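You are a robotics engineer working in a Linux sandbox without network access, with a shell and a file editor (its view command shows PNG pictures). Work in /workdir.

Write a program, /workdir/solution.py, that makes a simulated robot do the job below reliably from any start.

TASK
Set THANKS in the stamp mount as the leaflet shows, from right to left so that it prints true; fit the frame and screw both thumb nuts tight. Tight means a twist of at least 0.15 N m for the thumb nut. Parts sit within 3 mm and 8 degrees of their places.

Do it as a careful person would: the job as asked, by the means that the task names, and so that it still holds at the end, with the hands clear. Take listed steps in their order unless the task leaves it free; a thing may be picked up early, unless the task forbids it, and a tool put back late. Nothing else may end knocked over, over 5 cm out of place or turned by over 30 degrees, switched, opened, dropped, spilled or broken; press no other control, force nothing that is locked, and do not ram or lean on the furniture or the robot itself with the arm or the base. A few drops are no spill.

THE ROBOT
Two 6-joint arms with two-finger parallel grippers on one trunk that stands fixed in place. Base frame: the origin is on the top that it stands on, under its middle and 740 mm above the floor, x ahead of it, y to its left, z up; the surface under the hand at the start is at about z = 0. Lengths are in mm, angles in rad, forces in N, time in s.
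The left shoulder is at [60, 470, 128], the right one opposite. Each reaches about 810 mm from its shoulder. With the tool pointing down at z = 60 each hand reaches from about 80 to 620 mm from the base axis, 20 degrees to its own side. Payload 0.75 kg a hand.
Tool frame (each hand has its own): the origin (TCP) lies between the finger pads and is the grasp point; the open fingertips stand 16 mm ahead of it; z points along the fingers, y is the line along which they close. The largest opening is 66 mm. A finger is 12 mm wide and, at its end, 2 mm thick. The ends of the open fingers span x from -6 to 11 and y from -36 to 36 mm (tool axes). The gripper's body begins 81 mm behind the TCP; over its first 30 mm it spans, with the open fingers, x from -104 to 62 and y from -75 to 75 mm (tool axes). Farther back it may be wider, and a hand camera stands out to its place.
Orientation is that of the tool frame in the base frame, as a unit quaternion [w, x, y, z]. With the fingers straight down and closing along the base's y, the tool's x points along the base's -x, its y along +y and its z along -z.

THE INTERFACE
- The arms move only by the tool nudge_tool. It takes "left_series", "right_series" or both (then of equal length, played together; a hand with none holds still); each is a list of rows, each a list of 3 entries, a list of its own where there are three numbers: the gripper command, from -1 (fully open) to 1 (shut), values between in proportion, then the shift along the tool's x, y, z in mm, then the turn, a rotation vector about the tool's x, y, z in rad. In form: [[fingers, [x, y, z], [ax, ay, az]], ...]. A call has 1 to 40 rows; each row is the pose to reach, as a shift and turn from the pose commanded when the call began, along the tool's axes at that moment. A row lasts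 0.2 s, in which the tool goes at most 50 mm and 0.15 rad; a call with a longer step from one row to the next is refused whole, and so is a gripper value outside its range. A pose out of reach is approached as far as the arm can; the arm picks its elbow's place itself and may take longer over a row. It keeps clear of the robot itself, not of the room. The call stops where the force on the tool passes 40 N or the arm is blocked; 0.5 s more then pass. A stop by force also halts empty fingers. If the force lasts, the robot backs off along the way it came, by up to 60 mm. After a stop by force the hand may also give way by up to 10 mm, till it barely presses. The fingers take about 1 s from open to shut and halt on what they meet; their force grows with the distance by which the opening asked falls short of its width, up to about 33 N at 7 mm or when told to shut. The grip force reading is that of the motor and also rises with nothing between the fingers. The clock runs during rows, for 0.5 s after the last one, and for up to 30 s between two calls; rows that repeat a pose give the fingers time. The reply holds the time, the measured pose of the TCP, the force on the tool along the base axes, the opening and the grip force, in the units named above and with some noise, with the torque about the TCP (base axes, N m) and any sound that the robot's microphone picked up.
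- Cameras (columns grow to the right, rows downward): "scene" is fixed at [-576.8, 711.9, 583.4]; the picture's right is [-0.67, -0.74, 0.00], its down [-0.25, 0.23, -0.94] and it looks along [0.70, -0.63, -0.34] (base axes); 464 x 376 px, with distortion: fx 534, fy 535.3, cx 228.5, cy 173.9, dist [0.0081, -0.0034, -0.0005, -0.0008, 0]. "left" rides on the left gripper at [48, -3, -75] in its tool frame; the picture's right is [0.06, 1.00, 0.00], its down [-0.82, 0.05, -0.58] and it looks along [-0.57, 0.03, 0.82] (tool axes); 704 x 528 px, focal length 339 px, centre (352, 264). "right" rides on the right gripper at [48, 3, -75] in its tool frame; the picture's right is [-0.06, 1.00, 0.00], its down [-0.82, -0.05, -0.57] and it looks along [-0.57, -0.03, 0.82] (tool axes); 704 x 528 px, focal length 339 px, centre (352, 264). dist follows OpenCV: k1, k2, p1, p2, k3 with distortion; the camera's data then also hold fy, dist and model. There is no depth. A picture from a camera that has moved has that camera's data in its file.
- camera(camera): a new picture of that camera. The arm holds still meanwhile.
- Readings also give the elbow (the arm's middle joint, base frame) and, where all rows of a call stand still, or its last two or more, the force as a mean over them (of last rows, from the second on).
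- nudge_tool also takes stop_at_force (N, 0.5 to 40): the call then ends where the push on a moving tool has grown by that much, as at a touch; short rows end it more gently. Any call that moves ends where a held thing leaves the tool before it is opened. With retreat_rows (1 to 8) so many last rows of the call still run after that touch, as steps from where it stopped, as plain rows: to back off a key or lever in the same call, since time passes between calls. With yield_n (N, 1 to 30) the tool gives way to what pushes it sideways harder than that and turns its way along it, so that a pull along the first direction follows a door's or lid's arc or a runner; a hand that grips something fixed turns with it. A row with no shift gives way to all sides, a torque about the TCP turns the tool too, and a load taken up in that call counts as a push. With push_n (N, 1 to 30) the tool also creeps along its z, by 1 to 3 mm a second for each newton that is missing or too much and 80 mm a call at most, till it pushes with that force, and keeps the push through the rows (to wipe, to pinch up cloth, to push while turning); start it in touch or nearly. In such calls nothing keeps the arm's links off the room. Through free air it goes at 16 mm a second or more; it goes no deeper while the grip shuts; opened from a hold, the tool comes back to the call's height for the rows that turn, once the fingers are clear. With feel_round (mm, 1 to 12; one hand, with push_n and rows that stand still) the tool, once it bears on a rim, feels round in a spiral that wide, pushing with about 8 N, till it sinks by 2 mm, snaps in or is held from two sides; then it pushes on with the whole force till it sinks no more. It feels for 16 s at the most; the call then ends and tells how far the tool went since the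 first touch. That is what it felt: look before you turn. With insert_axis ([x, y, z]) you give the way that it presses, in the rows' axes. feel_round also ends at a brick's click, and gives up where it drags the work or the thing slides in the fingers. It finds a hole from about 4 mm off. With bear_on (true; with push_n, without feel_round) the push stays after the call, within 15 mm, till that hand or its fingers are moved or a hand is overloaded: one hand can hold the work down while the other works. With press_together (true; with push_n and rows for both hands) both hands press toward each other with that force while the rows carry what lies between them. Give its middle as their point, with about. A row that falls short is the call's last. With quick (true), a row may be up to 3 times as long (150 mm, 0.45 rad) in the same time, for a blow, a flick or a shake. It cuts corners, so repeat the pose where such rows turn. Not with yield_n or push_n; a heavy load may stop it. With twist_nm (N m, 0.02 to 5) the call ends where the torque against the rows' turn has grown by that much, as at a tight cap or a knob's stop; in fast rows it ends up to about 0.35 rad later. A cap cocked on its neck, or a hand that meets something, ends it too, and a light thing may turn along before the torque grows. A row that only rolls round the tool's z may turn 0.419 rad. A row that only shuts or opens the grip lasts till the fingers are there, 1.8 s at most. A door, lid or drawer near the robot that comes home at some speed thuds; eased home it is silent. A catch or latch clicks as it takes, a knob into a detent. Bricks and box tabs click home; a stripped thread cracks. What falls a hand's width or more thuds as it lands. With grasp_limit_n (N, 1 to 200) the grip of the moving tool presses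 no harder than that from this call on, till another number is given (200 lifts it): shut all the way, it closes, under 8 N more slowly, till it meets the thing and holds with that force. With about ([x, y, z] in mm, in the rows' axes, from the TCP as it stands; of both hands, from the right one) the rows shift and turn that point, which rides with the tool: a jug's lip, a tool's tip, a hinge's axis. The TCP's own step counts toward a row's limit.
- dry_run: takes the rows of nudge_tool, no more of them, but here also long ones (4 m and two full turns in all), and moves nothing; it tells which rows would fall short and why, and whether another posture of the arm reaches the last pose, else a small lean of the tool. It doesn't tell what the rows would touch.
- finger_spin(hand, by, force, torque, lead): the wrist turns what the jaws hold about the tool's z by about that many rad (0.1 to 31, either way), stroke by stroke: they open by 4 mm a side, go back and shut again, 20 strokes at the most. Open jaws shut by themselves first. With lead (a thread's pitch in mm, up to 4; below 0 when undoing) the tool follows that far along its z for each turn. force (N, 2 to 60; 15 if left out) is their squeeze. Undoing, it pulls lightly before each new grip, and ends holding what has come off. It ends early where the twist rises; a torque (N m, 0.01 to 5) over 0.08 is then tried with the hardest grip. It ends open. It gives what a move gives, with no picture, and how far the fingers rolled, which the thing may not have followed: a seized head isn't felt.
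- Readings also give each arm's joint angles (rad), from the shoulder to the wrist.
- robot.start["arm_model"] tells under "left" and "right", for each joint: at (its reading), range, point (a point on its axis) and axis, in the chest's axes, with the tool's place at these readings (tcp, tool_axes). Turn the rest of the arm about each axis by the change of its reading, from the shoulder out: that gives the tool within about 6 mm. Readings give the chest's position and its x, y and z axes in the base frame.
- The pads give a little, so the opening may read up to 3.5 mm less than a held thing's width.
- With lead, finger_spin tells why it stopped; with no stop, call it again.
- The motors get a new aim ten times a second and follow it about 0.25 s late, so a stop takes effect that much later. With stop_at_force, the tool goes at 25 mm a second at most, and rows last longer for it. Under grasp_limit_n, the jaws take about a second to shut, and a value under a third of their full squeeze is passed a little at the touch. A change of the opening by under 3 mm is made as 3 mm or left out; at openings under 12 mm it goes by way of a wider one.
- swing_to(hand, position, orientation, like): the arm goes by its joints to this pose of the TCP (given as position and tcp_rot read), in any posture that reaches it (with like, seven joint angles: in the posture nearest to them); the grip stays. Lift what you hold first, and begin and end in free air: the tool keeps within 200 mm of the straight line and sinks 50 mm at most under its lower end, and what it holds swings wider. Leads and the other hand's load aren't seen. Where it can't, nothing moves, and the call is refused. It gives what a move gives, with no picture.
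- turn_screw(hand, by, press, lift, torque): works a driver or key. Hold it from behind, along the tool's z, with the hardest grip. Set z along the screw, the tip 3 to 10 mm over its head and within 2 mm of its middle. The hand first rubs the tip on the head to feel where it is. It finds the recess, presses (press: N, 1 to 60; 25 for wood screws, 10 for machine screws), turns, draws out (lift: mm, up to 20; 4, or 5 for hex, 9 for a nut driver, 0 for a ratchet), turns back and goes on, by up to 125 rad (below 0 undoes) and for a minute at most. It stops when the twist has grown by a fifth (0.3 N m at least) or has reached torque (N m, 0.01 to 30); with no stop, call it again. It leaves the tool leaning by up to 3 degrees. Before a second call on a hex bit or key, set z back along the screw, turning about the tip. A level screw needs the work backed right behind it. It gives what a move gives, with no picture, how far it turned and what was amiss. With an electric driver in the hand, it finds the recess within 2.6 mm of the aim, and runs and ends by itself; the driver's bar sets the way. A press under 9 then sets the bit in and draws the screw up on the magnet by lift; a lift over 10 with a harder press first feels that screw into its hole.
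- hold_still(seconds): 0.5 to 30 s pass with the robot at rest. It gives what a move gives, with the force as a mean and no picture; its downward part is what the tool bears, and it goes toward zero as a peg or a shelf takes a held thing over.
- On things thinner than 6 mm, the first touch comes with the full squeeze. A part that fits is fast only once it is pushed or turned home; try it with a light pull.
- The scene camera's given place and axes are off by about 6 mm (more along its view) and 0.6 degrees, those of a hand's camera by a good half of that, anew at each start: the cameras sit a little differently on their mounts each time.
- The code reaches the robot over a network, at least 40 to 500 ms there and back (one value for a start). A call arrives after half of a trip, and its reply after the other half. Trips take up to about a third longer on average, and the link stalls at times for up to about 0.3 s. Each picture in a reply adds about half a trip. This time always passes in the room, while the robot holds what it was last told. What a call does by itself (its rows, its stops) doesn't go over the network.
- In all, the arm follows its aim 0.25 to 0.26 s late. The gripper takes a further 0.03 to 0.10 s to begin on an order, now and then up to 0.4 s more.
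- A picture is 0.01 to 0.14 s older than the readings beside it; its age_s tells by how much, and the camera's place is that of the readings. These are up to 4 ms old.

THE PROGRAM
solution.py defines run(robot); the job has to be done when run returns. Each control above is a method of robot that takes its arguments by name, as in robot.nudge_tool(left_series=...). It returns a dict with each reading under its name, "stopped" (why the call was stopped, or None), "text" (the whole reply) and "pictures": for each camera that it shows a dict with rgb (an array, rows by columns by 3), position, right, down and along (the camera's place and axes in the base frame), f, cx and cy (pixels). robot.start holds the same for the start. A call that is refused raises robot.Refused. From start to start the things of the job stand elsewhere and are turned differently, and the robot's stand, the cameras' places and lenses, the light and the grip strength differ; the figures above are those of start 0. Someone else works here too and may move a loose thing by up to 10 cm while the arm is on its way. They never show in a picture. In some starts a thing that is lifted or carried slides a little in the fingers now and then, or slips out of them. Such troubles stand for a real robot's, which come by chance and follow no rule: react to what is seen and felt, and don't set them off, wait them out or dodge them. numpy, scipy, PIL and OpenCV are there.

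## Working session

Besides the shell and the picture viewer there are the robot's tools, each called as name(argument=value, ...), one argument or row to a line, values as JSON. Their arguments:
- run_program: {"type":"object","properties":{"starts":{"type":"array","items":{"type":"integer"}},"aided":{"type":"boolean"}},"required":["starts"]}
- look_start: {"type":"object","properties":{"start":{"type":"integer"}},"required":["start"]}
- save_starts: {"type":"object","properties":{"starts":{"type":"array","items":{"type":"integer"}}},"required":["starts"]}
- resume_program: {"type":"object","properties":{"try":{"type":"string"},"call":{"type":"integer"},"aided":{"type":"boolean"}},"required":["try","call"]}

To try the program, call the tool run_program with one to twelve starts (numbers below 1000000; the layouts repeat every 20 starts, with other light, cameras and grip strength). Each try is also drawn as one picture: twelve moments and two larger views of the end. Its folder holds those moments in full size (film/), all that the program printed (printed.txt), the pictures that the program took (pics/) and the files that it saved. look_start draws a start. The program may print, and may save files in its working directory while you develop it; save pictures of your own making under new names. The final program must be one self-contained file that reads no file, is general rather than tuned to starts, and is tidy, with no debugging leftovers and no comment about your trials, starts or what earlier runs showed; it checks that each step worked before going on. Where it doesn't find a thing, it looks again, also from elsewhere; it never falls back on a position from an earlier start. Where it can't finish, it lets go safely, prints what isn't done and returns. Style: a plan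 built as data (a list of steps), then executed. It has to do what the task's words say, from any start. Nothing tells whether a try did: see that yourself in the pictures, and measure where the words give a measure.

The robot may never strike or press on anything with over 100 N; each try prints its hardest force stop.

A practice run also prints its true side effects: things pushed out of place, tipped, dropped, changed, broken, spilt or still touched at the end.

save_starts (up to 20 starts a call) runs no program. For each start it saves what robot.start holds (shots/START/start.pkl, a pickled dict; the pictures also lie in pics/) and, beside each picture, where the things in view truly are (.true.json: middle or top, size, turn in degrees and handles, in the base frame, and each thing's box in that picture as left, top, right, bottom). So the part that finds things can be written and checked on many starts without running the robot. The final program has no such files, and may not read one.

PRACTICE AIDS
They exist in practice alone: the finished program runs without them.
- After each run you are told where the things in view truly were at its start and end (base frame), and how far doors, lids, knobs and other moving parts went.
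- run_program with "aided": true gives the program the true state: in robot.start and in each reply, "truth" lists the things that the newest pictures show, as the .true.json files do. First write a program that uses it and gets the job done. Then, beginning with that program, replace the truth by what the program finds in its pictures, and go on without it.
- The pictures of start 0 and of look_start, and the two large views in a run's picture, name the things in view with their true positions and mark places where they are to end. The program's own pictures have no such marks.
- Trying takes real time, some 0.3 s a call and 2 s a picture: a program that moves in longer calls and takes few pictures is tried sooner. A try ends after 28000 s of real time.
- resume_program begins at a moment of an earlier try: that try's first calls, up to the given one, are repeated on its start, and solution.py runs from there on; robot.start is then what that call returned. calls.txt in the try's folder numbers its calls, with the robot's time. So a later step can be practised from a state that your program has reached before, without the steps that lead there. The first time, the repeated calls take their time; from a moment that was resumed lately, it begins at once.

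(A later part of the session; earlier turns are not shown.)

```bash
cd /workdir; cat src/a_geom.py src/b_shapes.py src/c_sight.py
```

```text
import itertools
from collections import Counter
from contextlib import suppress

import cv2
import numpy as np
from scipy.optimize import linear_sum_assignment
from scipy.spatial.transform import Rotation


class Trouble(Exception):
    """A step did not go as it should."""


# ---------------------------------------------------------------- geometry (mm, rad, 4 x 4 poses)

def spin(vector):
    return cv2.Rodrigues(np.asarray(vector, float))[0]


def turn_between(a, b):
    """The rotation vector that takes the axes of pose a to those of pose b."""
    return Rotation.from_matrix(b[:3, :3] @ a[:3, :3].T).as_rotvec()


def pose(position=(0, 0, 0), axes=np.eye(3)):
    result = np.eye(4)
    result[:3, :3], result[:3, 3] = axes, position
    return result


def upright(position, yaw):
    return pose(position, spin((0, 0, yaw)))


def yaw_of(place):
    return np.arctan2(place[1, 0] - place[0, 1], place[0, 0] + place[1, 1])


def tilt_of(place):
    return np.arccos(np.clip(place[2, 2], -1, 1))


def moved(place, shift=(0, 0, 0), turn=(0, 0, 0)):
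    """The pose shifted and turned about its own origin, along the outer axes."""
    return pose(place[:3, 3] + shift, spin(turn) @ place[:3, :3])


def raised(place, height):
    return moved(place, (0, 0, height))


def at_height(place, z):
    return raised(place, z - place[2, 3])


def apart(a, b):
    return norm(a[:2, 3] - b[:2, 3])


def pointing_down(position, yaw):
    return pose(position, spin((0, 0, yaw)) @ DOWN)


def difference(a, b):
    """How pose b lies in the axes of pose a, as shift and rotation vector."""
    step = inverse(a) @ b
    return np.r_[step[:3, 3], turn_between(np.eye(4), step)]


def carry(place, points):
    return np.asarray(points, float) @ place[:3, :3].T + place[:3, 3]


def unit(vectors):
    return vectors / np.maximum(np.linalg.norm(vectors, axis=-1, keepdims=True), 1e-9)


def grid(*axes):
    return np.array(list(itertools.product(*axes)), float)


def around(reach, step):
    return np.arange(-int(reach / step), int(reach / step) + 1) * step


inverse, norm = np.linalg.inv, np.linalg.norm
DOWN = np.diag([-1.0, 1.0, -1.0])
UP = np.array([0.0, 0.0, 1.0])
STILL = np.eye(4)


# ---------------------------------------------------------------- the things, as edges that a camera can see

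def line(a, b, step, side=(0, 0, 0)):
    """Points along an edge, with its direction and the side from which it shows (zero: any)."""
    a, b = np.array(a, float), np.array(b, float)
    count = max(1, int(norm(b - a) / step))
    points = a + np.arange(1, count + 1)[:, None] / (count + 1) * (b - a)
    return points, np.tile(unit(b - a), (count, 1)), np.tile(np.array(side, float), (count, 1))


def loop(corners, z, step, shows=0):
    """A level, anticlockwise outline; with shows 1 only its near walls count, with -1 only its far ones."""
    return [line((*a, z), (*b, z), step, shows * np.array([b[1] - a[1], a[0] - b[0], 0]))
            for a, b in zip(corners, np.roll(corners, -1, axis=0))]


def oblong(x, y):
    return np.array([(-x, -y), (x, -y), (x, y), (-x, y)])


def ring(radius, count, middle=(0, 0)):
    angles = np.arange(count) * 2 * np.pi / count
    return middle + radius / np.cos(np.pi / count) * np.stack([np.cos(angles), np.sin(angles)], axis=1)


def posts(corners, low, high, step):
    return [line((*corner, low), (*corner, high), step) for corner in corners]


def box(x, y, low, high):
    return (-x, -y, low), (x, y, high)


class Shape:
    """Edges in a thing's own axes, and the solid boxes that hide some of them, each with its pose."""

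    def __init__(self, edges, solids=(), poses=None):
        self.points, self.tangents, self.sides = (np.vstack(part) for part in zip(*edges))
        self.solids = np.array(solids, float).reshape(-1, 2, 3)
        self.poses = np.tile(STILL, (len(self.solids), 1, 1)) if poses is None else poses

    def shown(self, eye):
        return ((self.sides * (eye - self.points)).sum(1) >= 0) & ~self.hides(self.points, eye, -0.1)

    def hides(self, points, eye, margin):
        local = (np.vstack([eye, points]) - self.poses[:, None, :3, 3]) @ self.poses[:, :3, :3]
        points, rays = local[:, 1:], local[:, :1] - local[:, 1:] + 1e-6
        a = (self.solids[:, :1] - margin - points) / rays
        b = (self.solids[:, 1:] + margin - points) / rays
        enter, leave = np.minimum(a, b).max(2), np.maximum(a, b).min(2)
        return ((enter < leave) & (leave > 0) & (enter < 1)).any(0)


def joined(parts):
    """One shape made of several, each with its place."""
    edges = [(carry(place, shape.points), shape.tangents @ place[:3, :3].T, shape.sides @ place[:3, :3].T)
             for shape, place in parts]
    return Shape(edges, np.vstack([shape.solids for shape, _ in parts]),
                 np.vstack([place @ shape.poses for shape, place in parts]))


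# Outlines of the raised letters as seen from above, in tenths of a mm; a letter's top points along its block's y.
LETTERS = {name: [np.reshape(part, (-1, 2)) / 10 for part in parts] for name, parts in {
    "T": [[-73, 39, -24, 39, -24, -80, 24, -80, 24, 39, 73, 39, 73, 80, -73, 80]],
    "H": [[-73, -80, -26, -80, -26, -20, 26, -20, 26, -80, 73, -80, 73, 80, 26, 80, 26, 22, -26, 22, -26, 80, -73, 80]],
    "A": [[-73, -80, -29, -80, -22, -58, 22, -58, 29, -80, 73, -80, 25, 80, -25, 80], [0, 33, 14, -21, -14, -21]],
    "N": [[-73, -80, -32, -80, 29, -4, 29, -80, 73, -80, 73, 80, 32, 80, -29, 4, -29, 80, -73, 80]],
    "K": [[-24, 13, -73, -80, -22, -80, 7, -24, 29, -43, 29, -80, 73, -80, 73, 80, 29, 80, 29, 13, -19, 80, -73, 80]],
    "S": [[40, 73, 5, 80, -22, 78, -50, 68, -64, 52, -69, 29, -27, 27, -14, 41, 6, 44, 20, 36, 6, 25, -44, 12,
           -66, -3, -73, -27, -66, -53, -48, -72, -15, -80, 20, -79, 48, -71, 66, -53, 73, -26, 29, -23, 17, -38,
           -6, -43, -23, -33, -10, -23, 38, -11, 61, 3, 70, 25, 64, 54]],
    "O": [[-22, 79, -50, 66, -67, 41, -73, 0, -67, -41, -50, -66, -22, -79, 22, -79, 50, -66, 67, -41, 73, 0,
           67, 41, 50, 66, 22, 79], [0, 43, 16, 38, 27, 20, 27, -20, 16, -38, 0, -43, -16, -38, -27, -20, -27, 20, -16, 38]],
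    "U": [[-73, 80, -73, -25, -61, -58, -38, -74, 0, -81, 38, -74, 61, -58, 73, -25, 73, 80, 26, 80, 26, -22,
           17, -36, 0, -42, -17, -36, -26, -22, -26, 80]],
}.items()}
LETTER_TOP = 28.4
BLOCK_WIDTH = 19.0
MOUNT_TOP, RECESS_FLOOR, RECESS_END = 25.2, 17.7, 57.9
STUD_Y, STUD_TOP = 92.0, 40.1
FRAME_THICKNESS, FRAME_SEAT, REST_HEIGHT, NUT_HEIGHT = 4.0, 25.7, 12.0, 11.0
LEAFLET_HALF, LEAFLET_LEAN, LEAFLET_DEPTH = 210.0, 0.565, 195.0
NUT_SEAT = FRAME_SEAT + FRAME_THICKNESS


def block_shape(outlines, with_wood):
    foot, body, edges = oblong(9.5, 15), oblong(9.5, 11), []
    for outline in outlines:
        edges += loop(outline, LETTER_TOP, 1.3, -1) + loop(outline, 26, 1.3, 1)
    if with_wood:
        edges += loop(foot, 1.6, 2) + loop(foot, 8, 2)[::2] + loop(body, 23.8, 2.5) + loop(oblong(8.5, 9.7), 26, 2.5)
        edges += posts(foot, 1.6, 8, 2) + posts(body, 8, 23.8, 2)
        edges += [line((*a, 8), (*b, 8), 1.5) for a, b in zip(foot, body)]
    return Shape(edges, [box(9.5, 15, 1.6, 8), box(9.5, 11, 1.6, 23.8), box(8.5, 9.7, 1.6, 26)])


def walls(outer, inner, low, high):
    """The four solid boxes round an oblong opening."""
    (x, y), (u, v) = outer, inner
    return [((-x, -y, low), (-u, y, high)), ((u, -y, low), (x, y, high)),
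            ((-x, -y, low), (x, -v, high)), ((-x, v, low), (x, y, high))]


def mount_shape(with_plate):
    edges = loop(oblong(25, 108), MOUNT_TOP, 3) + loop(oblong(15.5, RECESS_END), MOUNT_TOP, 2.5)
    for y in (-STUD_Y, STUD_Y):
        edges += loop(ring(2.45, 12, (0, y)), STUD_TOP, 9)
    solids = [box(40, 133, 0, 9.4), box(25, 108, 0, RECESS_FLOOR), *walls((25, 108), (15.5, RECESS_END), 0, MOUNT_TOP)]
    if with_plate:
        edges += loop(oblong(40, 133), 9.4, 4) + loop(oblong(40, 133), 0, 6)
        for screw in oblong(25, 121):
            edges += loop(ring(3.6, 8, screw), 10.4, 9)
    return Shape(edges, solids)


def frame_shape():
    top = FRAME_THICKNESS
    edges = loop(oblong(21, 106), top, 3) + loop(oblong(11.8, 58.2), top, 3) + loop(oblong(21, 106), 0, 6, 1)
    for y in (-STUD_Y, STUD_Y):
        edges += loop(ring(3.4, 12, (0, y)), top, 9)
    return Shape(edges, walls((21, 106), (11.8, 58.2), 0, top - 0.3))


def nut_shape():
    edges = loop(ring(12.2, 48), NUT_HEIGHT, 9) + loop(ring(3.25, 20), NUT_HEIGHT, 9) + loop(ring(12.8, 48), 0, 9, 1)
    turns = np.array([upright((0, 0, 0), yaw) for yaw in np.arange(6) * np.pi / 6])
    return Shape(edges, [box(11.8, 3.2, 0, NUT_HEIGHT)] * 6, turns)


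def leaflet_shape():
    left, right, up = np.array([(0, LEAFLET_HALF, 0), (0, -LEAFLET_HALF, 0), (120 * LEAFLET_LEAN, 0, 120)])
    return Shape([line(left, right, 8), line(left, left + up, 3), line(right, right + up, 3)])


def finger_shape(opening):
    """The straight edges of both fingers' silhouettes, in the tool's axes."""
    edges = [((-2.0, 0, 14.7), (-23.0, 5.9, -42.4)), ((-0.9, -0.15, 15.87), (7.2, -0.05, 16.24)),
             ((8.6, 2.6, 14.7), (16.0, 19.4, -23.1))]
    return Shape([line(*(np.add(ends, (0, opening / 2, 0)) * (1, side, 1)), step)
                  for side in (-1, 1) for ends, step in zip(edges, (1.7, 0.8, 1.4))])


FINGER_HULLS = [[(-1.5, 0, 16), (8.3, 0, 16.3), (8.4, 2.4, 15.5), (17.5, 22.7, -30.5), (17.5, 4.9, -30.5),
                 (-27, 7, -53), (-27, 45, -53)],
                [(26, 16, -39), (26, 70, -39), (-10, 16, -60), (-10, 70, -60)]]
SHAPES = {name: block_shape(outlines, True) for name, outlines in LETTERS.items()}
SHAPES.update(frame=frame_shape(), nut=nut_shape(), mount=mount_shape(True), body=mount_shape(False))
FITTED_SHAPES = {**SHAPES, **{name: block_shape(outlines, False) for name, outlines in LETTERS.items()}}


# ---------------------------------------------------------------- fitting shapes to pictures

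def solve(residuals, start, rounds, robust=0, scale=1.0):
    """Gauss-Newton steps; the first robust residuals lose weight beyond scale. Gives the solution and its information."""
    x = np.array(start, float)
    for _ in range(rounds):
        r = residuals(x)
        jacobian = np.stack([(residuals(x + 1e-5 * e) - r) / 1e-5 for e in np.eye(len(x))], axis=1)
        weights = np.r_[1 / (1 + (r[:robust] / scale) ** 2), np.ones(len(r) - robust)]
        information = jacobian.T @ (weights[:, None] * jacobian)
        x -= np.linalg.solve(information, jacobian.T @ (weights * r))
    return x, information


def sample(image, pixels):
    pixels = pixels.astype(np.float32)
    return cv2.remap(image, pixels[..., 0], pixels[..., 1], cv2.INTER_CUBIC, borderMode=cv2.BORDER_REPLICATE)


def edge_field(image, blur):
    """The thin edges of a picture, each as the cosine and sine of twice its normal's angle, spread by blur."""
    gx, gy = (cv2.Sobel(image, cv2.CV_32F, *order) for order in ((1, 0), (0, 1)))
    strongest = (gx ** 2 + gy ** 2).argmax(2)[..., None]
    light = cv2.GaussianBlur(image.mean(2), (0, 0), 2) + 20
    gx, gy = (np.take_along_axis(g, strongest, 2)[..., 0] / light for g in (gx, gy))
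    edges = cv2.Canny((gx * 1000).astype(np.int16), (gy * 1000).astype(np.int16), 120, 240, L2gradient=True) > 0
    angle = 2 * np.arctan2(gy, gx)
    return cv2.GaussianBlur(np.dstack([np.cos(angle), np.sin(angle)]) * edges[..., None], (0, 0), blur) * blur * 2.5


class Fit:
    """Where a shape was found, and how many of its edge points in sight lie on edges of the picture."""

    def __init__(self, place, hits, in_sight, information):
        self.place, self.hits, self.in_sight, self.information = place, hits, in_sight, information
        self.share = hits / max(in_sight, 1)

    def sound(self, share=0.6, hits=30):
        return self.share >= share and self.hits >= hits


class View:
    """One picture of a hand's camera, and the joints with which it was taken."""

    def __init__(self, hand, picture, joints, opening):
        self.hand, self.joints, self.opening = hand, joints, opening
        self.image = cv2.GaussianBlur(picture["rgb"].astype(np.float32) * hand.white, (0, 0), 0.7)
        self.focal, self.centre = picture["f"], np.array([picture["cx"], picture["cy"]]) - 0.5
        self.covers = []
        self.update()

    def update(self):
        """Takes over the hand's newest calibration."""
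        self.tool = self.hand.true_pose(self.joints)
        self.camera = self.tool @ self.hand.eye
        fingers = np.zeros(self.image.shape[:2], np.uint8)
        for side, hull in itertools.product((-1, 1), FINGER_HULLS):
            corners = self.project(carry(self.tool, np.add(hull, (0, self.opening / 2, 0)) * (1, side, 1)))
            cv2.fillConvexPoly(fingers, cv2.convexHull(corners.round().astype(np.int32)), 1)
        self.free = cv2.dilate(fingers, np.ones((7, 7), np.uint8)) == 0
        self.free[:3] = self.free[-3:] = self.free[:, :3] = self.free[:, -3:] = False

    def project(self, points):
        local = (points - self.camera[:3, 3]) @ self.camera[:3, :3]
        return self.focal * local[..., :2] / np.maximum(local[..., 2:], 1) + self.centre

    def ground(self, pixel, z):
        ray = self.camera[:3, :3] @ np.r_[(pixel - self.centre) / self.focal, 1]
        return self.camera[:3, 3] + ray * (z - self.camera[2, 3]) / min(ray[2], -1e-3)

    def index(self, pixels):
        limit = np.array(self.free.shape[::-1]) - 1
        whole = np.clip(pixels.round(), 0, limit).astype(int)
        return whole[..., 1], whole[..., 0]

    def sees(self, points):
        return self.free[self.index(self.project(points))]

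    def shown_size(self, shape, place):
        """How much of the shape is in sight, and how near."""
        return self.sees(carry(place, shape.points)).mean() ** 2 / norm(place[:3, 3] - self.camera[:3, 3])

    def outline(self, shape, place):
        """The shape's points that face the camera and that no other thing hides, with their pixels and normals."""
        eye = self.camera[:3, 3]
        shown = shape.shown(carry(inverse(place), eye))
        for cover, where in self.covers:
            if cover is not shape:
                shown &= ~cover.hides(carry(inverse(where) @ place, shape.points), carry(inverse(where), eye), 0.8)
        points = shape.points[shown]
        pixels = self.project(carry(place, points))
        along = unit(self.project(carry(place, points + 0.1 * shape.tangents[shown])) - pixels)
        return points, pixels, along[:, ::-1] * (1, -1)

    def nearest_edges(self, pixels, normals, reach):
        """How far along each normal the best edge lies, and whether there is one."""
        steps = np.arange(-reach - 1, reach + 1.01, 0.5)
        across = pixels[:, None] + steps[:, None] * normals[:, None]
        along = (normals[:, ::-1] * (1, -1))[:, None]
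        profile = sum(sample(self.image, across + k * along) for k in (-1.5, 0, 1.5)) / 3
        slope = norm(profile[:, 2:] - profile[:, :-2], axis=2) / (profile.mean((1, 2))[:, None] + 20)
        before, here, after = slope[:, :-2], slope[:, 1:-1], slope[:, 2:]
        steps = steps[2:-2]
        merit = here * (here >= np.maximum(before, after)) * (here > 0.03) * np.exp(-(steps / reach) ** 2)
        best = np.arange(len(pixels)), merit.argmax(1)
        bend = np.minimum(before[best] - 2 * here[best] + after[best], -1e-9)
        return steps[best[1]] + 0.25 * (before[best] - after[best]) / bend, merit[best] > 0

    def refine(self, shape, guess, slack, reaches=(5, 3, 2), axes=np.eye(3), masked=True):
        """Draws the shape onto the nearest edges. slack: how far off the guess may be, in shift and turn along axes."""
        def placed(x):
            return moved(guess, axes @ x[:3], axes @ x[3:])

        x = np.zeros(6)
        for reach in reaches:
            points, pixels, normals = self.outline(shape, placed(x))
            inside = self.free[self.index(pixels)] if masked else (abs(pixels - self.centre) < self.centre - 3).all(1)
            if inside.sum() < 12:
                return Fit(guess, 0, 0, None)
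            offsets, found = self.nearest_edges(pixels[inside], normals[inside], reach)
            points, pixels, normals = (part[inside][found] for part in (points, pixels, normals))
            targets = pixels + offsets[found, None] * normals

            def misses(x):
                return ((self.project(carry(placed(x), points)) - targets) * normals).sum(1)

            noise = 0.3 * reach
            x, information = solve(lambda x: np.r_[misses(x) / noise, x / slack], x, 2, len(points), 0.7)
        return Fit(placed(x), int((abs(misses(x)) < 0.7).sum()), int(inside.sum()), information)

    def tally(self, shape, place):
        """How many of the shape's edge points lie on edges of the picture, and how many are in sight."""
        fit = self.refine(shape, place, (0.4, 0.4, 0.4, 0.01, 0.01, 0.01), (3, 2))
        return fit.hits, fit.in_sight

    def agreement(self, shape, guess, offsets, field, axes=np.eye(3)):
        """How well the shape lies on the field's edges when the guess is shifted and turned by each row of offsets."""
        points, _, normals = self.outline(shape, guess)
        stride = len(points) // 150 + 1
        arms, normals = points[::stride] @ guess[:3, :3].T, normals[::stride]
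        wanted = stride * np.stack([normals[:, 0] ** 2 - normals[:, 1] ** 2, 2 * normals.prod(1)], axis=1)
        scores = []
        for rows in np.array_split(offsets, len(offsets) // 2000 + 1):
            turned = arms @ Rotation.from_rotvec(rows[:, 3:] @ axes.T).as_matrix().transpose(0, 2, 1)
            pixels = self.project(turned + guess[:3, 3] + rows[:, None, :3] @ axes.T)
            scores.append((field[self.index(pixels)] * wanted).sum((1, 2)))
        return np.concatenate(scores)

    def search(self, shape, guess, offsets, blur, slack, axes=np.eye(3)):
        """Tries the guess at each row of offsets, refines the most promising, and gives the best."""
        scores = self.agreement(shape, guess, offsets, edge_field(self.image, blur) * self.free[..., None], axes)
        starts = [guess] + [moved(guess, axes @ row[:3], axes @ row[3:]) for row in offsets[np.argsort(-scores)[:6]]]
        fits = [self.refine(shape, start, slack, (2 * blur + 1, blur + 1, 2, 2), axes) for start in starts]
        return max(fits, key=lambda fit: fit.hits * (1 - 0.005 * norm((fit.place - guess)[:3, 3])))
```

```bash
cd /workdir; cat src/d_hand.py src/e_find.py
```

```text
# ---------------------------------------------------------------- the hands

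JOINTS = [0, 1, 3, 4, 5, 6]
WIDEST = 66.0
FINGERTIP = np.array([3.4, 0, 16])
ROW_TIME = 0.2
STRAIGHTEST = 0.52
RAIL = grid((-30, 30), (-75, 0, 75), [-95])
# How far a joint's command has to lead it, for the arm's weight and for friction: a fixed part, and a part that grows
# with each mm that the elbow stands out from the shoulder.
SAG = np.array([[0, -13.5, -5.2, 0, -1.3, 0], [0, -0.059, 0, 0, 0, 0]]) / 1000
FRICTION = np.array([[3, 13.3, 7.8, 3, 3.9, 4], [0, 0.031, 0, 0, 0, 0]]) / 1000


class Hand:
    """One arm with its gripper and camera. Poses are true ones: the readings, corrected by the calibration."""

    def __init__(self, robot, name):
        self.robot, self.name = robot, name
        start = robot.start
        model = start["arm_model"][name]
        chest = pose(start["chest position"], np.transpose(start["chest axes"]))
        self.zero, self.limits = np.array(model["at"])[JOINTS], np.array(model["range"])[JOINTS]
        self.pivots = carry(chest, model["point"])[JOINTS]
        self.axes = unit(np.array(model["axis"])[JOINTS] @ chest[:3, :3].T)
        self.rest = chest @ pose(model["tcp"], Rotation.from_matrix(np.transpose(model["tool_axes"])).as_matrix())
        self.wrist = carry(inverse(self.rest), self.pivots[4]) * UP
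        self.span = norm(carry(self.forward(np.array([0, 0, STRAIGHTEST, 0, 0, 0])), self.wrist) - self.pivots[1])
        self.offsets = np.zeros(6)
        self.read(start)
        self.aim = self.command_for(self.joints, 0)
        self.given_eye = inverse(self.forward(self.joints)) @ self.camera_pose(start["pictures"][name])
        self.eye, self.white = self.given_eye, np.ones(3, np.float32)
        self.grip, self.aim_known, self.last_goal = -1.0, False, None

    @staticmethod
    def camera_pose(picture):
        axes = np.transpose([picture["right"], picture["down"], picture["along"]])
        return pose(picture["position"], Rotation.from_matrix(axes).as_matrix())

    def read(self, reply):
        w, x, y, z = reply[self.name + "_tcp_rot"]
        reading = pose(reply[self.name + "_position"], Rotation.from_quat([x, y, z, w]).as_matrix())
        self.joints = self.backward(reading, np.array(reply[self.name + "_joint angles"])[JOINTS])
        self.opening, self.twist = reply[self.name + "_width"], reply[self.name + "_moment"][2]

    def chain(self, joints):
        """The tool's pose, and each joint's axis and a point on it."""
        place, axes, pivots = np.eye(4), [], []
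        for axis, pivot, angle in zip(self.axes, self.pivots, joints - self.zero):
            axes.append(place[:3, :3] @ axis)
            pivots.append(carry(place, pivot))
            turn = spin(axis * angle)
            place = place @ pose(pivot - turn @ pivot, turn)
        return place @ self.rest, np.array(axes), np.array(pivots)

    def forward(self, joints):
        return self.chain(joints)[0]

    def backward(self, goal, joints):
        joints = joints.copy()
        for _ in range(40):
            place, axes, pivots = self.chain(joints)
            jacobian = np.vstack([np.cross(axes, place[:3, 3] - pivots).T, axes.T * 200])
            error = np.r_[goal[:3, 3] - place[:3, 3], turn_between(place, goal) * 200]
            if norm(error) < 0.005:
                break
            step = np.linalg.solve(jacobian.T @ jacobian + 4 * np.eye(6), jacobian.T @ error)
            joints += step / max(1, abs(step).max() / 0.4)
        return joints

    def true_pose(self, joints):
        return self.forward(joints + self.offsets)

    @property
    def tool(self):
        return self.true_pose(self.joints)

    @property
    def wound(self):
        """How far the wrist is turned from its middle, clockwise as seen from behind the tool."""
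        return self.joints[5] * np.sign(self.axes[5] @ self.rest[:3, 2])

    def joints_for(self, goal):
        """The readings with which the tool truly stands at goal."""
        place = self.forward(self.zero)
        seed = self.zero.copy()
        bearing = [np.arctan2(*(p[:2, 3] - self.pivots[0, :2])[::-1]) for p in (place, goal)]
        seed[0] += (bearing[1] - bearing[0]) * self.axes[0, 2]
        roll = turn_between(self.forward(seed), goal) @ self.chain(seed)[1][5]
        seed[5] += roll
        joints = self.backward(goal, seed) - self.offsets
        joints[5] = (joints[5] + np.pi) % (2 * np.pi) - np.pi
        return joints

    def may_reach(self, goal):
        """Whether goal is neither too far from the shoulder, nor so near that the gripper would meet it."""
        nearest = norm(carry(goal, RAIL)[:, :2] - self.pivots[0, :2], axis=1).min()
        return nearest > 128 and norm(carry(goal, self.wrist) - self.pivots[1]) < self.span

    def reaches(self, goal):
        if not self.may_reach(goal):
            return False
        joints = self.joints_for(goal)
        inside = (joints > self.limits[:, 0] + 0.08).all() and (joints < self.limits[:, 1] - 0.08).all()
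        return inside and norm(self.true_pose(joints) - goal) < 0.1

    def look(self):
        picture = self.robot.camera(camera=self.name)["pictures"][self.name]
        self.joints = self.backward(self.camera_pose(picture) @ inverse(self.given_eye), self.joints)
        return View(self, picture, self.joints, self.opening)

    def play(self, steps, **options):
        """Plays shifts and turns from the commanded pose in one call. Tells whether no rising twist ended it."""
        series = [[self.grip, step[:3].tolist(), step[3:].tolist()] for step in steps]
        reply = self.robot.nudge_tool(**{self.name + "_series": series}, **options)
        self.read(reply)
        self.aim = self.aim @ pose(steps[-1][:3], spin(steps[-1][3:]))
        stop = reply["stopped"] or ("it fell short" if "short by" in reply["text"] else "")
        if stop:
            self.aim, self.aim_known = self.command_for(self.joints, 0), False
            if "torque grew" not in stop:
                raise Trouble(f"the {self.name} hand did not get through its move: {stop}")
        return not stop

    def send(self, commands):
        """Plays commanded poses, one a row, with more rows between them where a step would be too long."""
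        rows, last = [], self.aim
        for command in commands:
            shift, turn = command[:3, 3] - last[:3, 3], turn_between(last, command)
            parts = int(max(norm(shift) / 47, norm(turn) / 0.142)) + 1
            rows += [moved(last, shift * k / parts, turn * k / parts) for k in range(1, parts + 1)]
            last = command
        for k in range(0, len(rows), 20):
            self.play([difference(self.aim, row) for row in rows[k:k + 20]])

    def roll(self, angle, **options):
        """Turns the tool clockwise round the line through the middle of its fingertips."""
        turns = np.linspace(0, angle, int(abs(angle) / 0.142) + 2)[1:]
        return self.play([np.array([FINGERTIP[0] * (1 - np.cos(turn)), -FINGERTIP[0] * np.sin(turn), 0, 0, 0, turn])
                          for turn in turns], **options)

    def path(self, start, goal, speed):
        """Joint targets, one a row, that take the tool straight to goal and ease in and out."""
        begin, end = self.true_pose(start), self.joints_for(goal)
        way = goal[:3, 3] - begin[:3, 3]
        swing = abs((end - start)[5] - (end - start)[0]) + tilt_of(inverse(begin) @ goal)
        need = max(norm(way) / (speed * ROW_TIME), swing / 0.135)
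        count = int(need + min(3, 1 + 2 * need))
        pace = np.minimum(np.minimum(np.arange(count) + 1, np.arange(count, 0, -1)), 3)
        for share in np.cumsum(pace) / pace.sum():
            between = start + self.offsets + share * (end - start)
            yield self.backward(pose(begin[:3, 3] + share * way, self.forward(between)[:3, :3]), between) - self.offsets

    def command_for(self, joints, senses):
        """The pose to command so that the joints come to these readings, each turning in its sense (0: at rest)."""
        place, _, pivots = self.chain(joints)
        load = np.array([1, (pivots[2] - pivots[1])[:2] @ unit((place[:3, 3] - pivots[0])[:2])])
        return self.forward(joints + load @ SAG + senses * (load @ FRICTION))

    def move(self, *goals, speed=200.0, opening=None, pressing=False):
        """Goes through the goals, leading each joint by its friction; pressing, it goes on from its last goal."""
        if opening is not None:
            self.grip = 1 - 2 * opening / WIDEST
        target, senses = self.last_goal if pressing else (self.joints, np.zeros(6))
        farthest, commands = target, []
        for goal in goals:
            for target in self.path(target, goal, speed):
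                step = target - farthest
                senses = np.where(abs(step) > 0.0012, np.sign(step), senses)
                farthest = np.where(step * senses > 0, target, farthest)
                commands.append(self.command_for(target, senses))
        self.last_goal = target, senses
        self.send(commands + commands[-1:])

    def settle(self, goal, within, **options):
        """Comes down onto goal, again if need be, till it is that near along the tool's axes. Gives how far off it is."""
        shift = np.zeros(3)
        for attempt in range(5):
            if attempt:
                self.move(raised(moved(goal, shift), 9), **options)
            self.move(moved(goal, shift), **options)
            error = difference(goal, self.tool)
            if (abs(error[:3]) < within).all() and norm(error[3:]) < 0.02:
                break
            note('settle off', dd(error))  #dev
            shift += np.clip(goal[:3, 3] - self.tool[:3, 3], -4, 4) / (attempt + 2)
        return error

    def swing(self, goal):
        """Goes to goal through free air, by a call that leaves no doubt about the commanded pose."""
        joints = self.joints_for(goal)
        self.aim = self.command_for(joints, 0)
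        x, y, z, w = Rotation.from_matrix(self.aim[:3, :3]).as_quat().tolist()
        self.read(self.robot.swing_to(hand=self.name, position=self.aim[:3, 3].tolist(), orientation=[w, x, y, z],
                                      like=np.insert(joints, 2, 0).tolist()))
        self.aim_known = True

    def rise(self, height, **options):
        """Goes straight up to that height, unless the tool is higher."""
        if self.tool[2, 3] < height - 5:
            self.move(raised(self.tool, height - self.tool[2, 3]), **options)
        if not self.aim_known:
            self.swing(self.tool)

    def set_jaws(self, opening):
        self.grip = 1 - 2 * opening / WIDEST
        self.play([np.zeros(6)])

    def relax(self, press=0.0):
        """Commands the pose at which the tool stands, so that it neither pushes nor creeps, or one press mm lower."""
        self.send([raised(self.command_for(self.joints, 0), -press)])


# ---------------------------------------------------------------- finding the things

def tints(image):
    """How far each pixel leans to red (above 0) or brass (below 0), and how warm its colour is."""
    red, green, blue = image.transpose(2, 0, 1)
    light = image.mean(2) + 8
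    return ((red + blue) / 2 - green) / light, (red - blue) / light


def normalised(patches):
    flat = patches.reshape(*patches.shape[:-2], -1)
    return unit(flat - flat.mean(-1, keepdims=True))


def letter_patterns():
    """Each letter at each of LETTER_YAWS, half a mm a pixel, drawn about its centre of area; and those centres."""
    patterns, centres = [], []
    for outlines in LETTERS.values():
        areas = [cv2.moments(outline.astype(np.float32)) for outline in outlines]
        signs = [1] + [-1] * (len(areas) - 1)
        total = [sum(sign * area[key] for sign, area in zip(signs, areas)) for key in ("m10", "m01", "m00")]
        centres.append(np.array([total[0], total[1], 0]) / total[2])
        for yaw in LETTER_YAWS:
            drawing = np.zeros((196, 196), np.float32)
            turned = [(outline - centres[-1][:2]) @ spin((0, 0, yaw))[:2, :2].T for outline in outlines]
            cv2.fillPoly(drawing, [(outline[:, ::-1] * 8 + 97.5).round().astype(np.int32) for outline in turned], 1)
            patterns.append(cv2.resize(cv2.GaussianBlur(drawing, (0, 0), 5), (49, 49), interpolation=cv2.INTER_AREA))
    return normalised(np.array(patterns)), dict(zip(LETTERS, centres))


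LETTER_YAWS = np.arange(72) * 2 * np.pi / 72
PATTERNS, INK_CENTRES = letter_patterns()


def patch(view, image, middle, reach, step):
    """The picture as it lies on a level plane round a point; rows run along x and columns along y."""
    steps = around(reach, step)
    points = middle + grid(steps, steps, [0]).reshape(len(steps), len(steps), 3)
    return sample(image, view.project(points)), view.sees(points)


def blobs(view, kind):
    """The middle and the number of pixels of each patch of brass, for nuts, or else of the letters' red."""
    lean, warmth = tints(view.image)
    mask = np.uint8((lean < -0.13) & (warmth > 0.75) if kind == "nut" else lean > 0.22)
    if kind == "nut":
        mask = cv2.morphologyEx(mask, cv2.MORPH_CLOSE, np.ones((5, 5)))
    _, _, stats, middles = cv2.connectedComponentsWithStats(mask * view.free)
    return [(middle, pixels) for middle, pixels in zip(middles[1:], stats[1:, cv2.CC_STAT_AREA]) if pixels >= 25]


def level_blobs(view, kind, z, smallest, largest):
    """The middles, taken at height z, of the patches whose area in mm² lies in that range and that are seen steeply."""
    eye = view.camera[:3, 3]
    for middle, pixels in blobs(view, kind):
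        point, a, b = (view.ground(middle + step, z) for step in ((0, 0), (1, 0), (0, 1)))
        if smallest < pixels * norm(np.cross(a - point, b - point)) < largest and norm(point - eye) < 1.85 * (eye[2] - z):
            yield point


class Sighting:
    """A loose thing seen in one picture: for each kind that it may be, how well that fits and how it would lie."""

    def __init__(self, view, point, scores, places):
        self.view, self.point, self.scores, self.places = view, point, scores, places


def sightings(view):
    lean, _ = tints(view.image)
    found = []
    for point in level_blobs(view, "letter", LETTER_TOP - 0.7, 70, 380):
        wide, seen = patch(view, np.clip(lean, 0, 0.6) * view.image.mean(2) ** 0.5, point, 13.5, 0.5)
        if seen[8:-8, 8:-8].all():
            shifted = np.lib.stride_tricks.sliding_window_view(wide, (49, 49))
            match = (normalised(shifted).reshape(49, -1) @ PATTERNS.T).reshape(7, 7, len(LETTERS), -1)
            scores, places = {}, {}
            for k, letter in enumerate(LETTERS):
                i, j, turn = np.unravel_index(match[:, :, k].argmax(), (7, 7, len(LETTER_YAWS)))
                scores[letter] = match[i, j, k, turn]
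                ink = upright((point[0] + (i - 3) / 2, point[1] + (j - 3) / 2, 0), LETTER_YAWS[turn])
                places[letter] = ink @ pose(-INK_CENTRES[letter])
            found.append(Sighting(view, point, scores, places))
    for point in level_blobs(view, "nut", 6.5, 400, 1100):
        if patch(view, lean, point, 10, 5)[1].all():
            fit = view.refine(SHAPES["nut"], pose((point[0], point[1], 0)), (4, 4, 0.5, 0.005, 0.005, 0.001))
            found.append(Sighting(view, point, {"nut": fit.share}, {"nut": fit.place}))
    return found


# For each kind of thing: the middle of its coloured part, and the turns from upright with which it can lie on a flat top.
MARKS = {**dict.fromkeys(LETTERS, (LETTER_TOP - 1) * UP), "nut": NUT_HEIGHT / 2 * UP}
LIES = dict.fromkeys(LETTERS, [(0, 0, 0), (0, np.pi / 2, 0), (0, -np.pi / 2, 0), (1.82, 0, 0), (-1.82, 0, 0)])
LIES.update(nut=[(0, 0, 0), (0, 0.35, 0), (0, 0.7, 0), (0, 1.1, 0), (0, np.pi / 2, 0)])


def find_fallen(kind, views, seen_in, pixel):
    """Fits the thing to all views, lying in any way and at any height, with its coloured part at that pixel of one."""
    shape, fields = SHAPES[kind], [edge_field(view.image, 2.5) * view.free[..., None] for view in views]
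    marks = np.vstack([seen_in.ground(pixel, z) + grid(around(6, 2), around(6, 2), [0]) for z in np.arange(4, 78, 2.5)])
    offsets, guesses = np.c_[marks - marks[0], marks * 0], []
    for lie, yaw in itertools.product(LIES[kind], np.arange(24) * np.pi / 12):
        guess = upright(marks[0], yaw) @ pose(axes=spin(lie)) @ pose(-MARKS[kind])
        above = offsets[offsets[:, 2] + carry(guess, shape.points)[:, 2].min() > -3]
        scores = sum(view.agreement(shape, guess, above, field) for view, field in zip(views, fields))
        guesses.append((scores.max(), moved(guess, above[scores.argmax(), :3])))
    results = []
    for _, place in sorted(guesses, key=lambda guess: -guess[0])[:12]:
        for view in views * 2:
            place = view.refine(shape, place, (1, 1, 1, 0.06, 0.06, 0.06), (5, 3, 2)).place
        results.append(Fit(place, *np.sum([view.tally(shape, place) for view in views], axis=0), None))
    return max(results, key=lambda fit: fit.hits)
```

```bash
cd /workdir; cat src/f_calibrate.py src/g_bench.py
```

```text
# ---------------------------------------------------------------- calibration

TABLE = np.array([[20, -520], [720, 340]])
CELL = 2.0
CELLS = np.stack(np.meshgrid(*(np.arange(*ends, CELL) for ends in TABLE.T), indexing="ij"), axis=2)
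# How far the joints' readings and the camera's given place on the hand may be off.
DOUBT = np.array([0.012, 0.012, 0.012, 0.04, 0.04, 0.04, 2.5, 2.5, 3.7, 0.0045, 0.0045, 0.0045])
WIDE = (50, 50, 50, 0.3, 0.3, 0.3)


def from_above(view, z):
    """The picture laid onto a level plane over the table, and which of its cells the camera sees well."""
    points = np.dstack([CELLS, np.full(CELLS.shape[:2], z)])
    eye = view.camera[:3, 3]
    return sample(view.image, view.project(points)), view.sees(points) & (norm(points - eye, axis=2) < 2 * eye[2])


def balance_white(hand, views):
    """Scales the camera's colours so that the table is a middling grey."""
    table = np.vstack([image[seen] for image, seen in (from_above(view, 0) for view in views)])
    gain = np.float32(120 / np.median(table, axis=0))
    hand.white = hand.white * gain
    for view in views:
        view.image *= gain


def wooden(image):
    lean, warmth = tints(image)
    return (warmth > 0.22) & (lean < 0.15)


def facing(view, place):
    """Axes whose z points from the place to the camera."""
    toward = unit(view.camera[:3, 3] - place[:3, 3])
    across = unit(np.cross(place[:3, 1], toward))
    return np.transpose([across, np.cross(toward, across), toward])


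def find_mount(view):
    """Fits the mount to a patch of wood of its size, if the picture shows one."""
    image, seen = from_above(view, 12)
    wood = cv2.morphologyEx((wooden(image) & seen).astype(np.uint8), cv2.MORPH_CLOSE, np.ones((3, 3)))
    wood = cv2.morphologyEx(wood, cv2.MORPH_OPEN, cv2.getStructuringElement(cv2.MORPH_ELLIPSE, (29, 29)))
    for outline in cv2.findContours(wood, cv2.RETR_EXTERNAL, cv2.CHAIN_APPROX_NONE)[0]:
        corners = TABLE[0] + CELL * cv2.boxPoints(cv2.minAreaRect(outline))[:, ::-1]
        short, long = sorted((corners[1] - corners[0], corners[2] - corners[1]), key=norm)
        if 65 < norm(short) < 115 and 230 < norm(long) < 320:
            guess = upright((*corners.mean(0), 0), np.arctan(-long[0] / (long[1] + 1e-9)))
            tilts = around(0.09, 0.045)
            offsets = grid(around(9, 3), around(12, 4), around(24, 12), tilts, tilts, around(0.05, 0.025))
            return view.search(SHAPES["mount"], guess, offsets, 2.5, WIDE, facing(view, guess))
    return Fit(STILL, 0, 0, None)


class Observation:
    """Where a camera saw the mount, or its own fingers, and how much each direction of that counts."""

    def __init__(self, view, fit, of_fingers):
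        self.hand, self.joints, self.of_fingers = view.hand, view.joints, of_fingers
        self.seen = inverse(view.camera) @ fit.place
        spread = 4 * inverse(fit.information) + np.diag([0.4, 0.4, 0.4, 0.0025, 0.0025, 0.0025]) ** 2
        self.weights = np.linalg.cholesky(inverse(spread)).T

    def misses(self, mount):
        thing = STILL if self.of_fingers else inverse(self.hand.true_pose(self.joints)) @ mount
        return self.weights @ difference(self.seen, inverse(self.hand.eye) @ thing)


def observe(view, shape, guess, reaches, of_fingers=False):
    slack = (4, 4, 4, 0.01, 0.01, 0.01) if of_fingers else WIDE
    fit = view.refine(shape, guess, slack, reaches, guess[:3, :3], masked=not of_fingers)
    return [Observation(view, fit, of_fingers)] if fit.sound(0.6, 60) else []


def observe_fingers(view):
    return observe(view, finger_shape(view.opening), view.tool, (30, 20, 12, 8, 5, 3, 2), True)


def adjust(hands, observations, mount):
    """Sets the joints' offsets and the cameras' places to agree best with the observations. Gives the mount's place."""
    def apply(x):
        for hand, part in zip(hands, x[3:].reshape(-1, 12) * DOUBT):
            hand.offsets, hand.eye = part[:6], moved(hand.given_eye, part[6:9], part[9:])
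        return moved(mount, (100 * x[0], 100 * x[1], 0), (0, 0, x[2]))

    def residuals(x):
        place = apply(x)
        return np.concatenate([observation.misses(place) for observation in observations] + [x])

    start = np.zeros(3 + 12 * len(hands))
    return apply(solve(residuals, solve(residuals, start, 2)[0], 4, 6 * len(observations), 2.5)[0])


def edges_from_above(views, z):
    """The mean of the pictures' edges, laid onto a level plane."""
    field, count = 0, 0.5
    for view in views:
        image, seen = from_above(view, z)
        field, count = field + edge_field(image, 1.0) * seen[..., None], count + seen
    return np.float32(field / count[..., None])


def best_matches(field, points, tangents, weights, yaws, bonus=0):
    """For each yaw, how well a level outline matches the field's edges at best, and where; the best first."""
    half, peaks = int(norm(points, axis=1).max() / CELL) + 1, []
    for yaw in yaws:
        cells, (x, y, _) = (points @ spin((0, 0, yaw)).T / CELL + half).round().astype(int), spin((0, 0, yaw)) @ tangents.T
        pattern = np.zeros((2 * half + 1, 2 * half + 1, 2), np.float32)
        pattern[cells[:, 0], cells[:, 1]] = np.transpose([x * x - y * y, -2 * x * y] * weights / abs(weights).sum())
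        match = bonus + sum(cv2.filter2D(field[..., k], -1, pattern[..., k], borderType=cv2.BORDER_CONSTANT) for k in (0, 1))
        peaks.append((match.max(), upright((*CELLS.reshape(-1, 2)[match.argmax()], 0), yaw)))
    return sorted(peaks, key=lambda peak: -peak[0])


def find_frame(views, mount):
    """Matches the frame's outline against all edges as seen from above, on its rest or on the table."""
    shape = SHAPES["frame"]
    on_mount = (abs((CELLS - mount[:2, 3]) @ mount[:2, :2]) < (46, 139)).all(2)
    for height in (REST_HEIGHT, 0):
        field = edges_from_above(views, height + FRAME_THICKNESS) * ~on_mount[..., None]
        peaks = best_matches(field, shape.points, shape.tangents, np.ones(len(shape.points)), around(np.pi / 2, 0.035))
        for guess in (raised(place, height) for _, place in peaks[:8]):
            for view in sorted(views, key=lambda view: -view.shown_size(shape, guess))[:2]:
                fit = view.search(shape, guess, LEVEL_OFFSETS, 1.5, LEVEL_SLACK)
                if fit.sound(0.7, 120):
                    return fit.place
    return None


def find_leaflet(views, mount):
    """The middle of the leaflet's foot, which is the nearest edge of that length behind the mount."""
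    points = grid([0], around(LEAFLET_HALF + 60, CELL), [0])
    weights = np.where(abs(points[:, 1]) < LEAFLET_HALF, 1.0, -1.0)
    behind = CELLS[..., 0] - mount[0, 3]
    bonus = np.where(behind > 80, -0.004 * behind, -9)
    _, guess = best_matches(edges_from_above(views, 0), points, points * 0 + (0, 1, 0), weights, around(0.2, 0.006), bonus)[0]
    offsets = grid(around(6, 2), around(30, 2), [0], [0], [0], [0])
    fit = max((view.search(leaflet_shape(), guess, offsets, 1.5, (4, 10, 1, 0.002, 0.02, 0.01)) for view in views),
              key=lambda fit: fit.hits)
    note('leaflet', guess, fit.place, fit.hits, fit.share, [t['centre'] + [t['yaw']] for t in TRACE.truth or [] if t['name'] == 'leaflet'] if TRACE else '')  #dev
    return upright(fit.place[:3, 3], yaw_of(fit.place)) if fit.sound(0.6, 50) else guess


LEVEL_OFFSETS = grid(around(6, 1.5), around(6, 1.5), [0], [0], [0], around(0.045, 0.015))
LEVEL_SLACK = (3, 3, 1, 0.005, 0.005, 0.05)


# ---------------------------------------------------------------- what stands where

WORD = "THANKS"
NUTS = ("first nut", "second nut")
CLEAR_HEIGHT = 90.0
SURE = {False: 0.88, True: 0.5}
PARK = {"left": (270, 330, 250), "right": (270, -330, 250)}
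# Tours over the table: for each hand, the tool's yaw and the points from which it looks.
TOURS = [
    {"left": (-np.pi / 2, grid([310], range(300, 50, -60), [230])),
     "right": (np.pi / 2, grid([310], range(-440, -50, 55), [230]))},
    {"left": (0.0, grid([160, 260, 360], [120], [200])),
     "right": (0.0, np.vstack([grid([160, 260, 360], [-120], [200]), grid([400, 310, 220], [-300], [200])]))},
]


def kind_of(name):
    return "nut" if name in NUTS else name


class Bench:
    """The hands, where the things were last seen or got lost, and how the fitted ones lie in the mount's axes."""

    def __init__(self, robot):
        self.robot = robot
        self.hands = [Hand(robot, name) for name in ("left", "right")]
        self.places, self.traces, self.fitted = {"pole": STILL}, {}, {}
        self.load, self.done = None, set()

    def set_back(self, hand, tool):
        """The pose drawn toward the shoulder until the gripper can turn in front of the leaflet."""
        if "leaflet" not in self.places:
            return tool
        leaflet, toward = self.places["leaflet"], unit((hand.pivots[0] - tool[:3, 3]) * (1, 1, 0))
        excess = (inverse(leaflet) @ tool)[0, 3] + 45
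        return moved(tool, toward * max(excess, 0) / max(-toward @ leaflet[:3, 0], 0.3))

    def cross(self, hand, goal, **options):
        """Goes to above goal over the top of everything, and round the leaflet."""
        hand.rise(CLEAR_HEIGHT, speed=120)
        start, end = hand.tool, at_height(goal, max(CLEAR_HEIGHT, goal[2, 3]))
        ways = [self.set_back(hand, tool) for tool in (start, end) if apart(self.set_back(hand, tool), tool) > 1]
        hand.move(*ways, end, **options)

    def park(self, hand):
        self.cross(hand, pointing_down(PARK[hand.name], 0), opening=WIDEST)

    def travel(self, hand, goal, **options):
        """Goes to above goal, once the other hand is out of the way."""
        for other in self.hands:
            if other is not hand and norm(other.tool[:3, 3] - PARK[other.name]) > 30:
                self.park(other)
        self.cross(hand, goal, **options)

    def tour(self, stations):
        views = []
        for hand in self.hands:
            yaw, points = stations[hand.name]
            for point in points:
                self.travel(hand, pointing_down(point, yaw), opening=WIDEST)
                views.append(hand.look())
        return views

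    def calibrate(self, views):
        """Finds the mount, and by it and the fingers how the hands truly stand."""
        fingers, sights = [], []
        for hand in self.hands:
            own = [view for view in views if view.hand is hand]
            balance_white(hand, own)
            fingers += sum((observe_fingers(view) for view in own[-3:]), [])
        adjust(self.hands, fingers, STILL)
        for hand in self.hands:
            for view in reversed([view for view in views if view.hand is hand]):
                view.update()
                fit = find_mount(view)
                if fit.sound(0.75, 200):
                    sights += observe(view, SHAPES["mount"], fit.place, (3, 2))
                    mount = upright((*fit.place[:2, 3], 0), yaw_of(fit.place))
                    break
            else:
                raise Trouble(f"the {hand.name} camera did not find the mount")
        for reaches in ((6, 4, 3, 2), (3, 2, 2)):
            mount = adjust(self.hands, fingers + sights, mount)
            for view in views:
                view.update()
            sights = sum((observe(view, SHAPES["mount"], mount, reaches) for view in views), [])
        self.places["mount"] = adjust(self.hands, fingers + sights, mount)
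        for view in views:
            view.update()
        note('mount', self.places["mount"], truth('mount'), len(fingers), len(sights))  #dev
        for hand in self.hands: note(hand.name, (hand.offsets * 1000).round(), dd(difference(hand.given_eye, hand.eye)), [round(norm(o.misses(self.places["mount"])), 1) for o in fingers + sights if o.hand is hand])  #dev

    def survey(self):
        views = []
        for stations in TOURS:
            views += self.tour(stations)
            try:
                self.calibrate(views)
            except Trouble as trouble:
                print(f"Looking again: {trouble}")
                continue
            self.places["leaflet"] = find_leaflet(views, self.places["mount"])
            self.take_stock(views)
            self.note_frame(views)
            return
        raise Trouble("the mount is not to be found")

    def take_stock(self, views):
        """Notes where the blocks and nuts stand that the pictures show, and gives their names."""
        groups = []
        seen = [sighting for view in views for sighting in sightings(view) if self.is_loose(sighting)]
        for sighting in sorted(seen, key=lambda s: norm(s.point - s.view.camera[:3, 3])):
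            same = [g for g in groups if g[0].scores.keys() == sighting.scores.keys() and norm(g[0].point - sighting.point) < 14]
            if same:
                same[0].append(sighting)
            else:
                groups.append([sighting])
        names = [name for name in (*LETTERS, *NUTS) if name not in self.fitted]
        merits = np.zeros((len(groups), len(names)))
        for (k, group), (n, name) in itertools.product(enumerate(groups), enumerate(names)):
            scores = {kind: np.mean([sighting.scores[kind] for sighting in group[:3]]) for kind in group[0].scores}
            score = scores.get(kind_of(name), 0)
            sure = score > SURE[name in NUTS] and score == max(scores.values())
            away = {other: apart(pose(group[0].point), self.places[other]) for other in names if other in self.places}
            if sure or score > 0.5 and name not in away and min(away.values(), default=99) > 15:
                merits[k, n] = score - 0.0003 * away.get(name, 300)
        found = {names[n]: groups[k][0].places[kind_of(names[n])]
                 for k, n in zip(*linear_sum_assignment(merits, maximize=True)) if merits[k, n] > 0}
        for name in found: (name in self.places and apart(self.places[name], found[name]) < 8) or note('found', name, found[name], merits[:, names.index(name)].max(), truth(name))  #dev
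        self.places.update(found)
        return set(found)

    def note_frame(self, views):
        frame = find_frame(views, self.places["mount"])
        note('frame', frame, truth('frame'))  #dev
        if frame is not None:
            self.places["frame"] = frame
            if frame[2, 3] > REST_HEIGHT / 2:
                self.places["rest"] = upright((*frame[:2, 3], 0), yaw_of(frame))

    def on_mount(self, point):
        return (abs(carry(inverse(self.places["mount"]), point)[:2]) < (36, 129)).all()

    def is_printed(self, view, point):
        return gaps(np.linspace(point, view.camera[:3, 3], 60), "leaflet", self.places["leaflet"]).min() < -16

    def is_loose(self, sighting):
        """Whether it is near enough the work to belong to it, and neither on the mount nor printed on the leaflet."""
        point = sighting.point
        near = (TABLE[0] < point[:2]).all() and (point[:2] < TABLE[1]).all()
        return near and not self.on_mount(point) and not self.is_printed(sighting.view, point)
```

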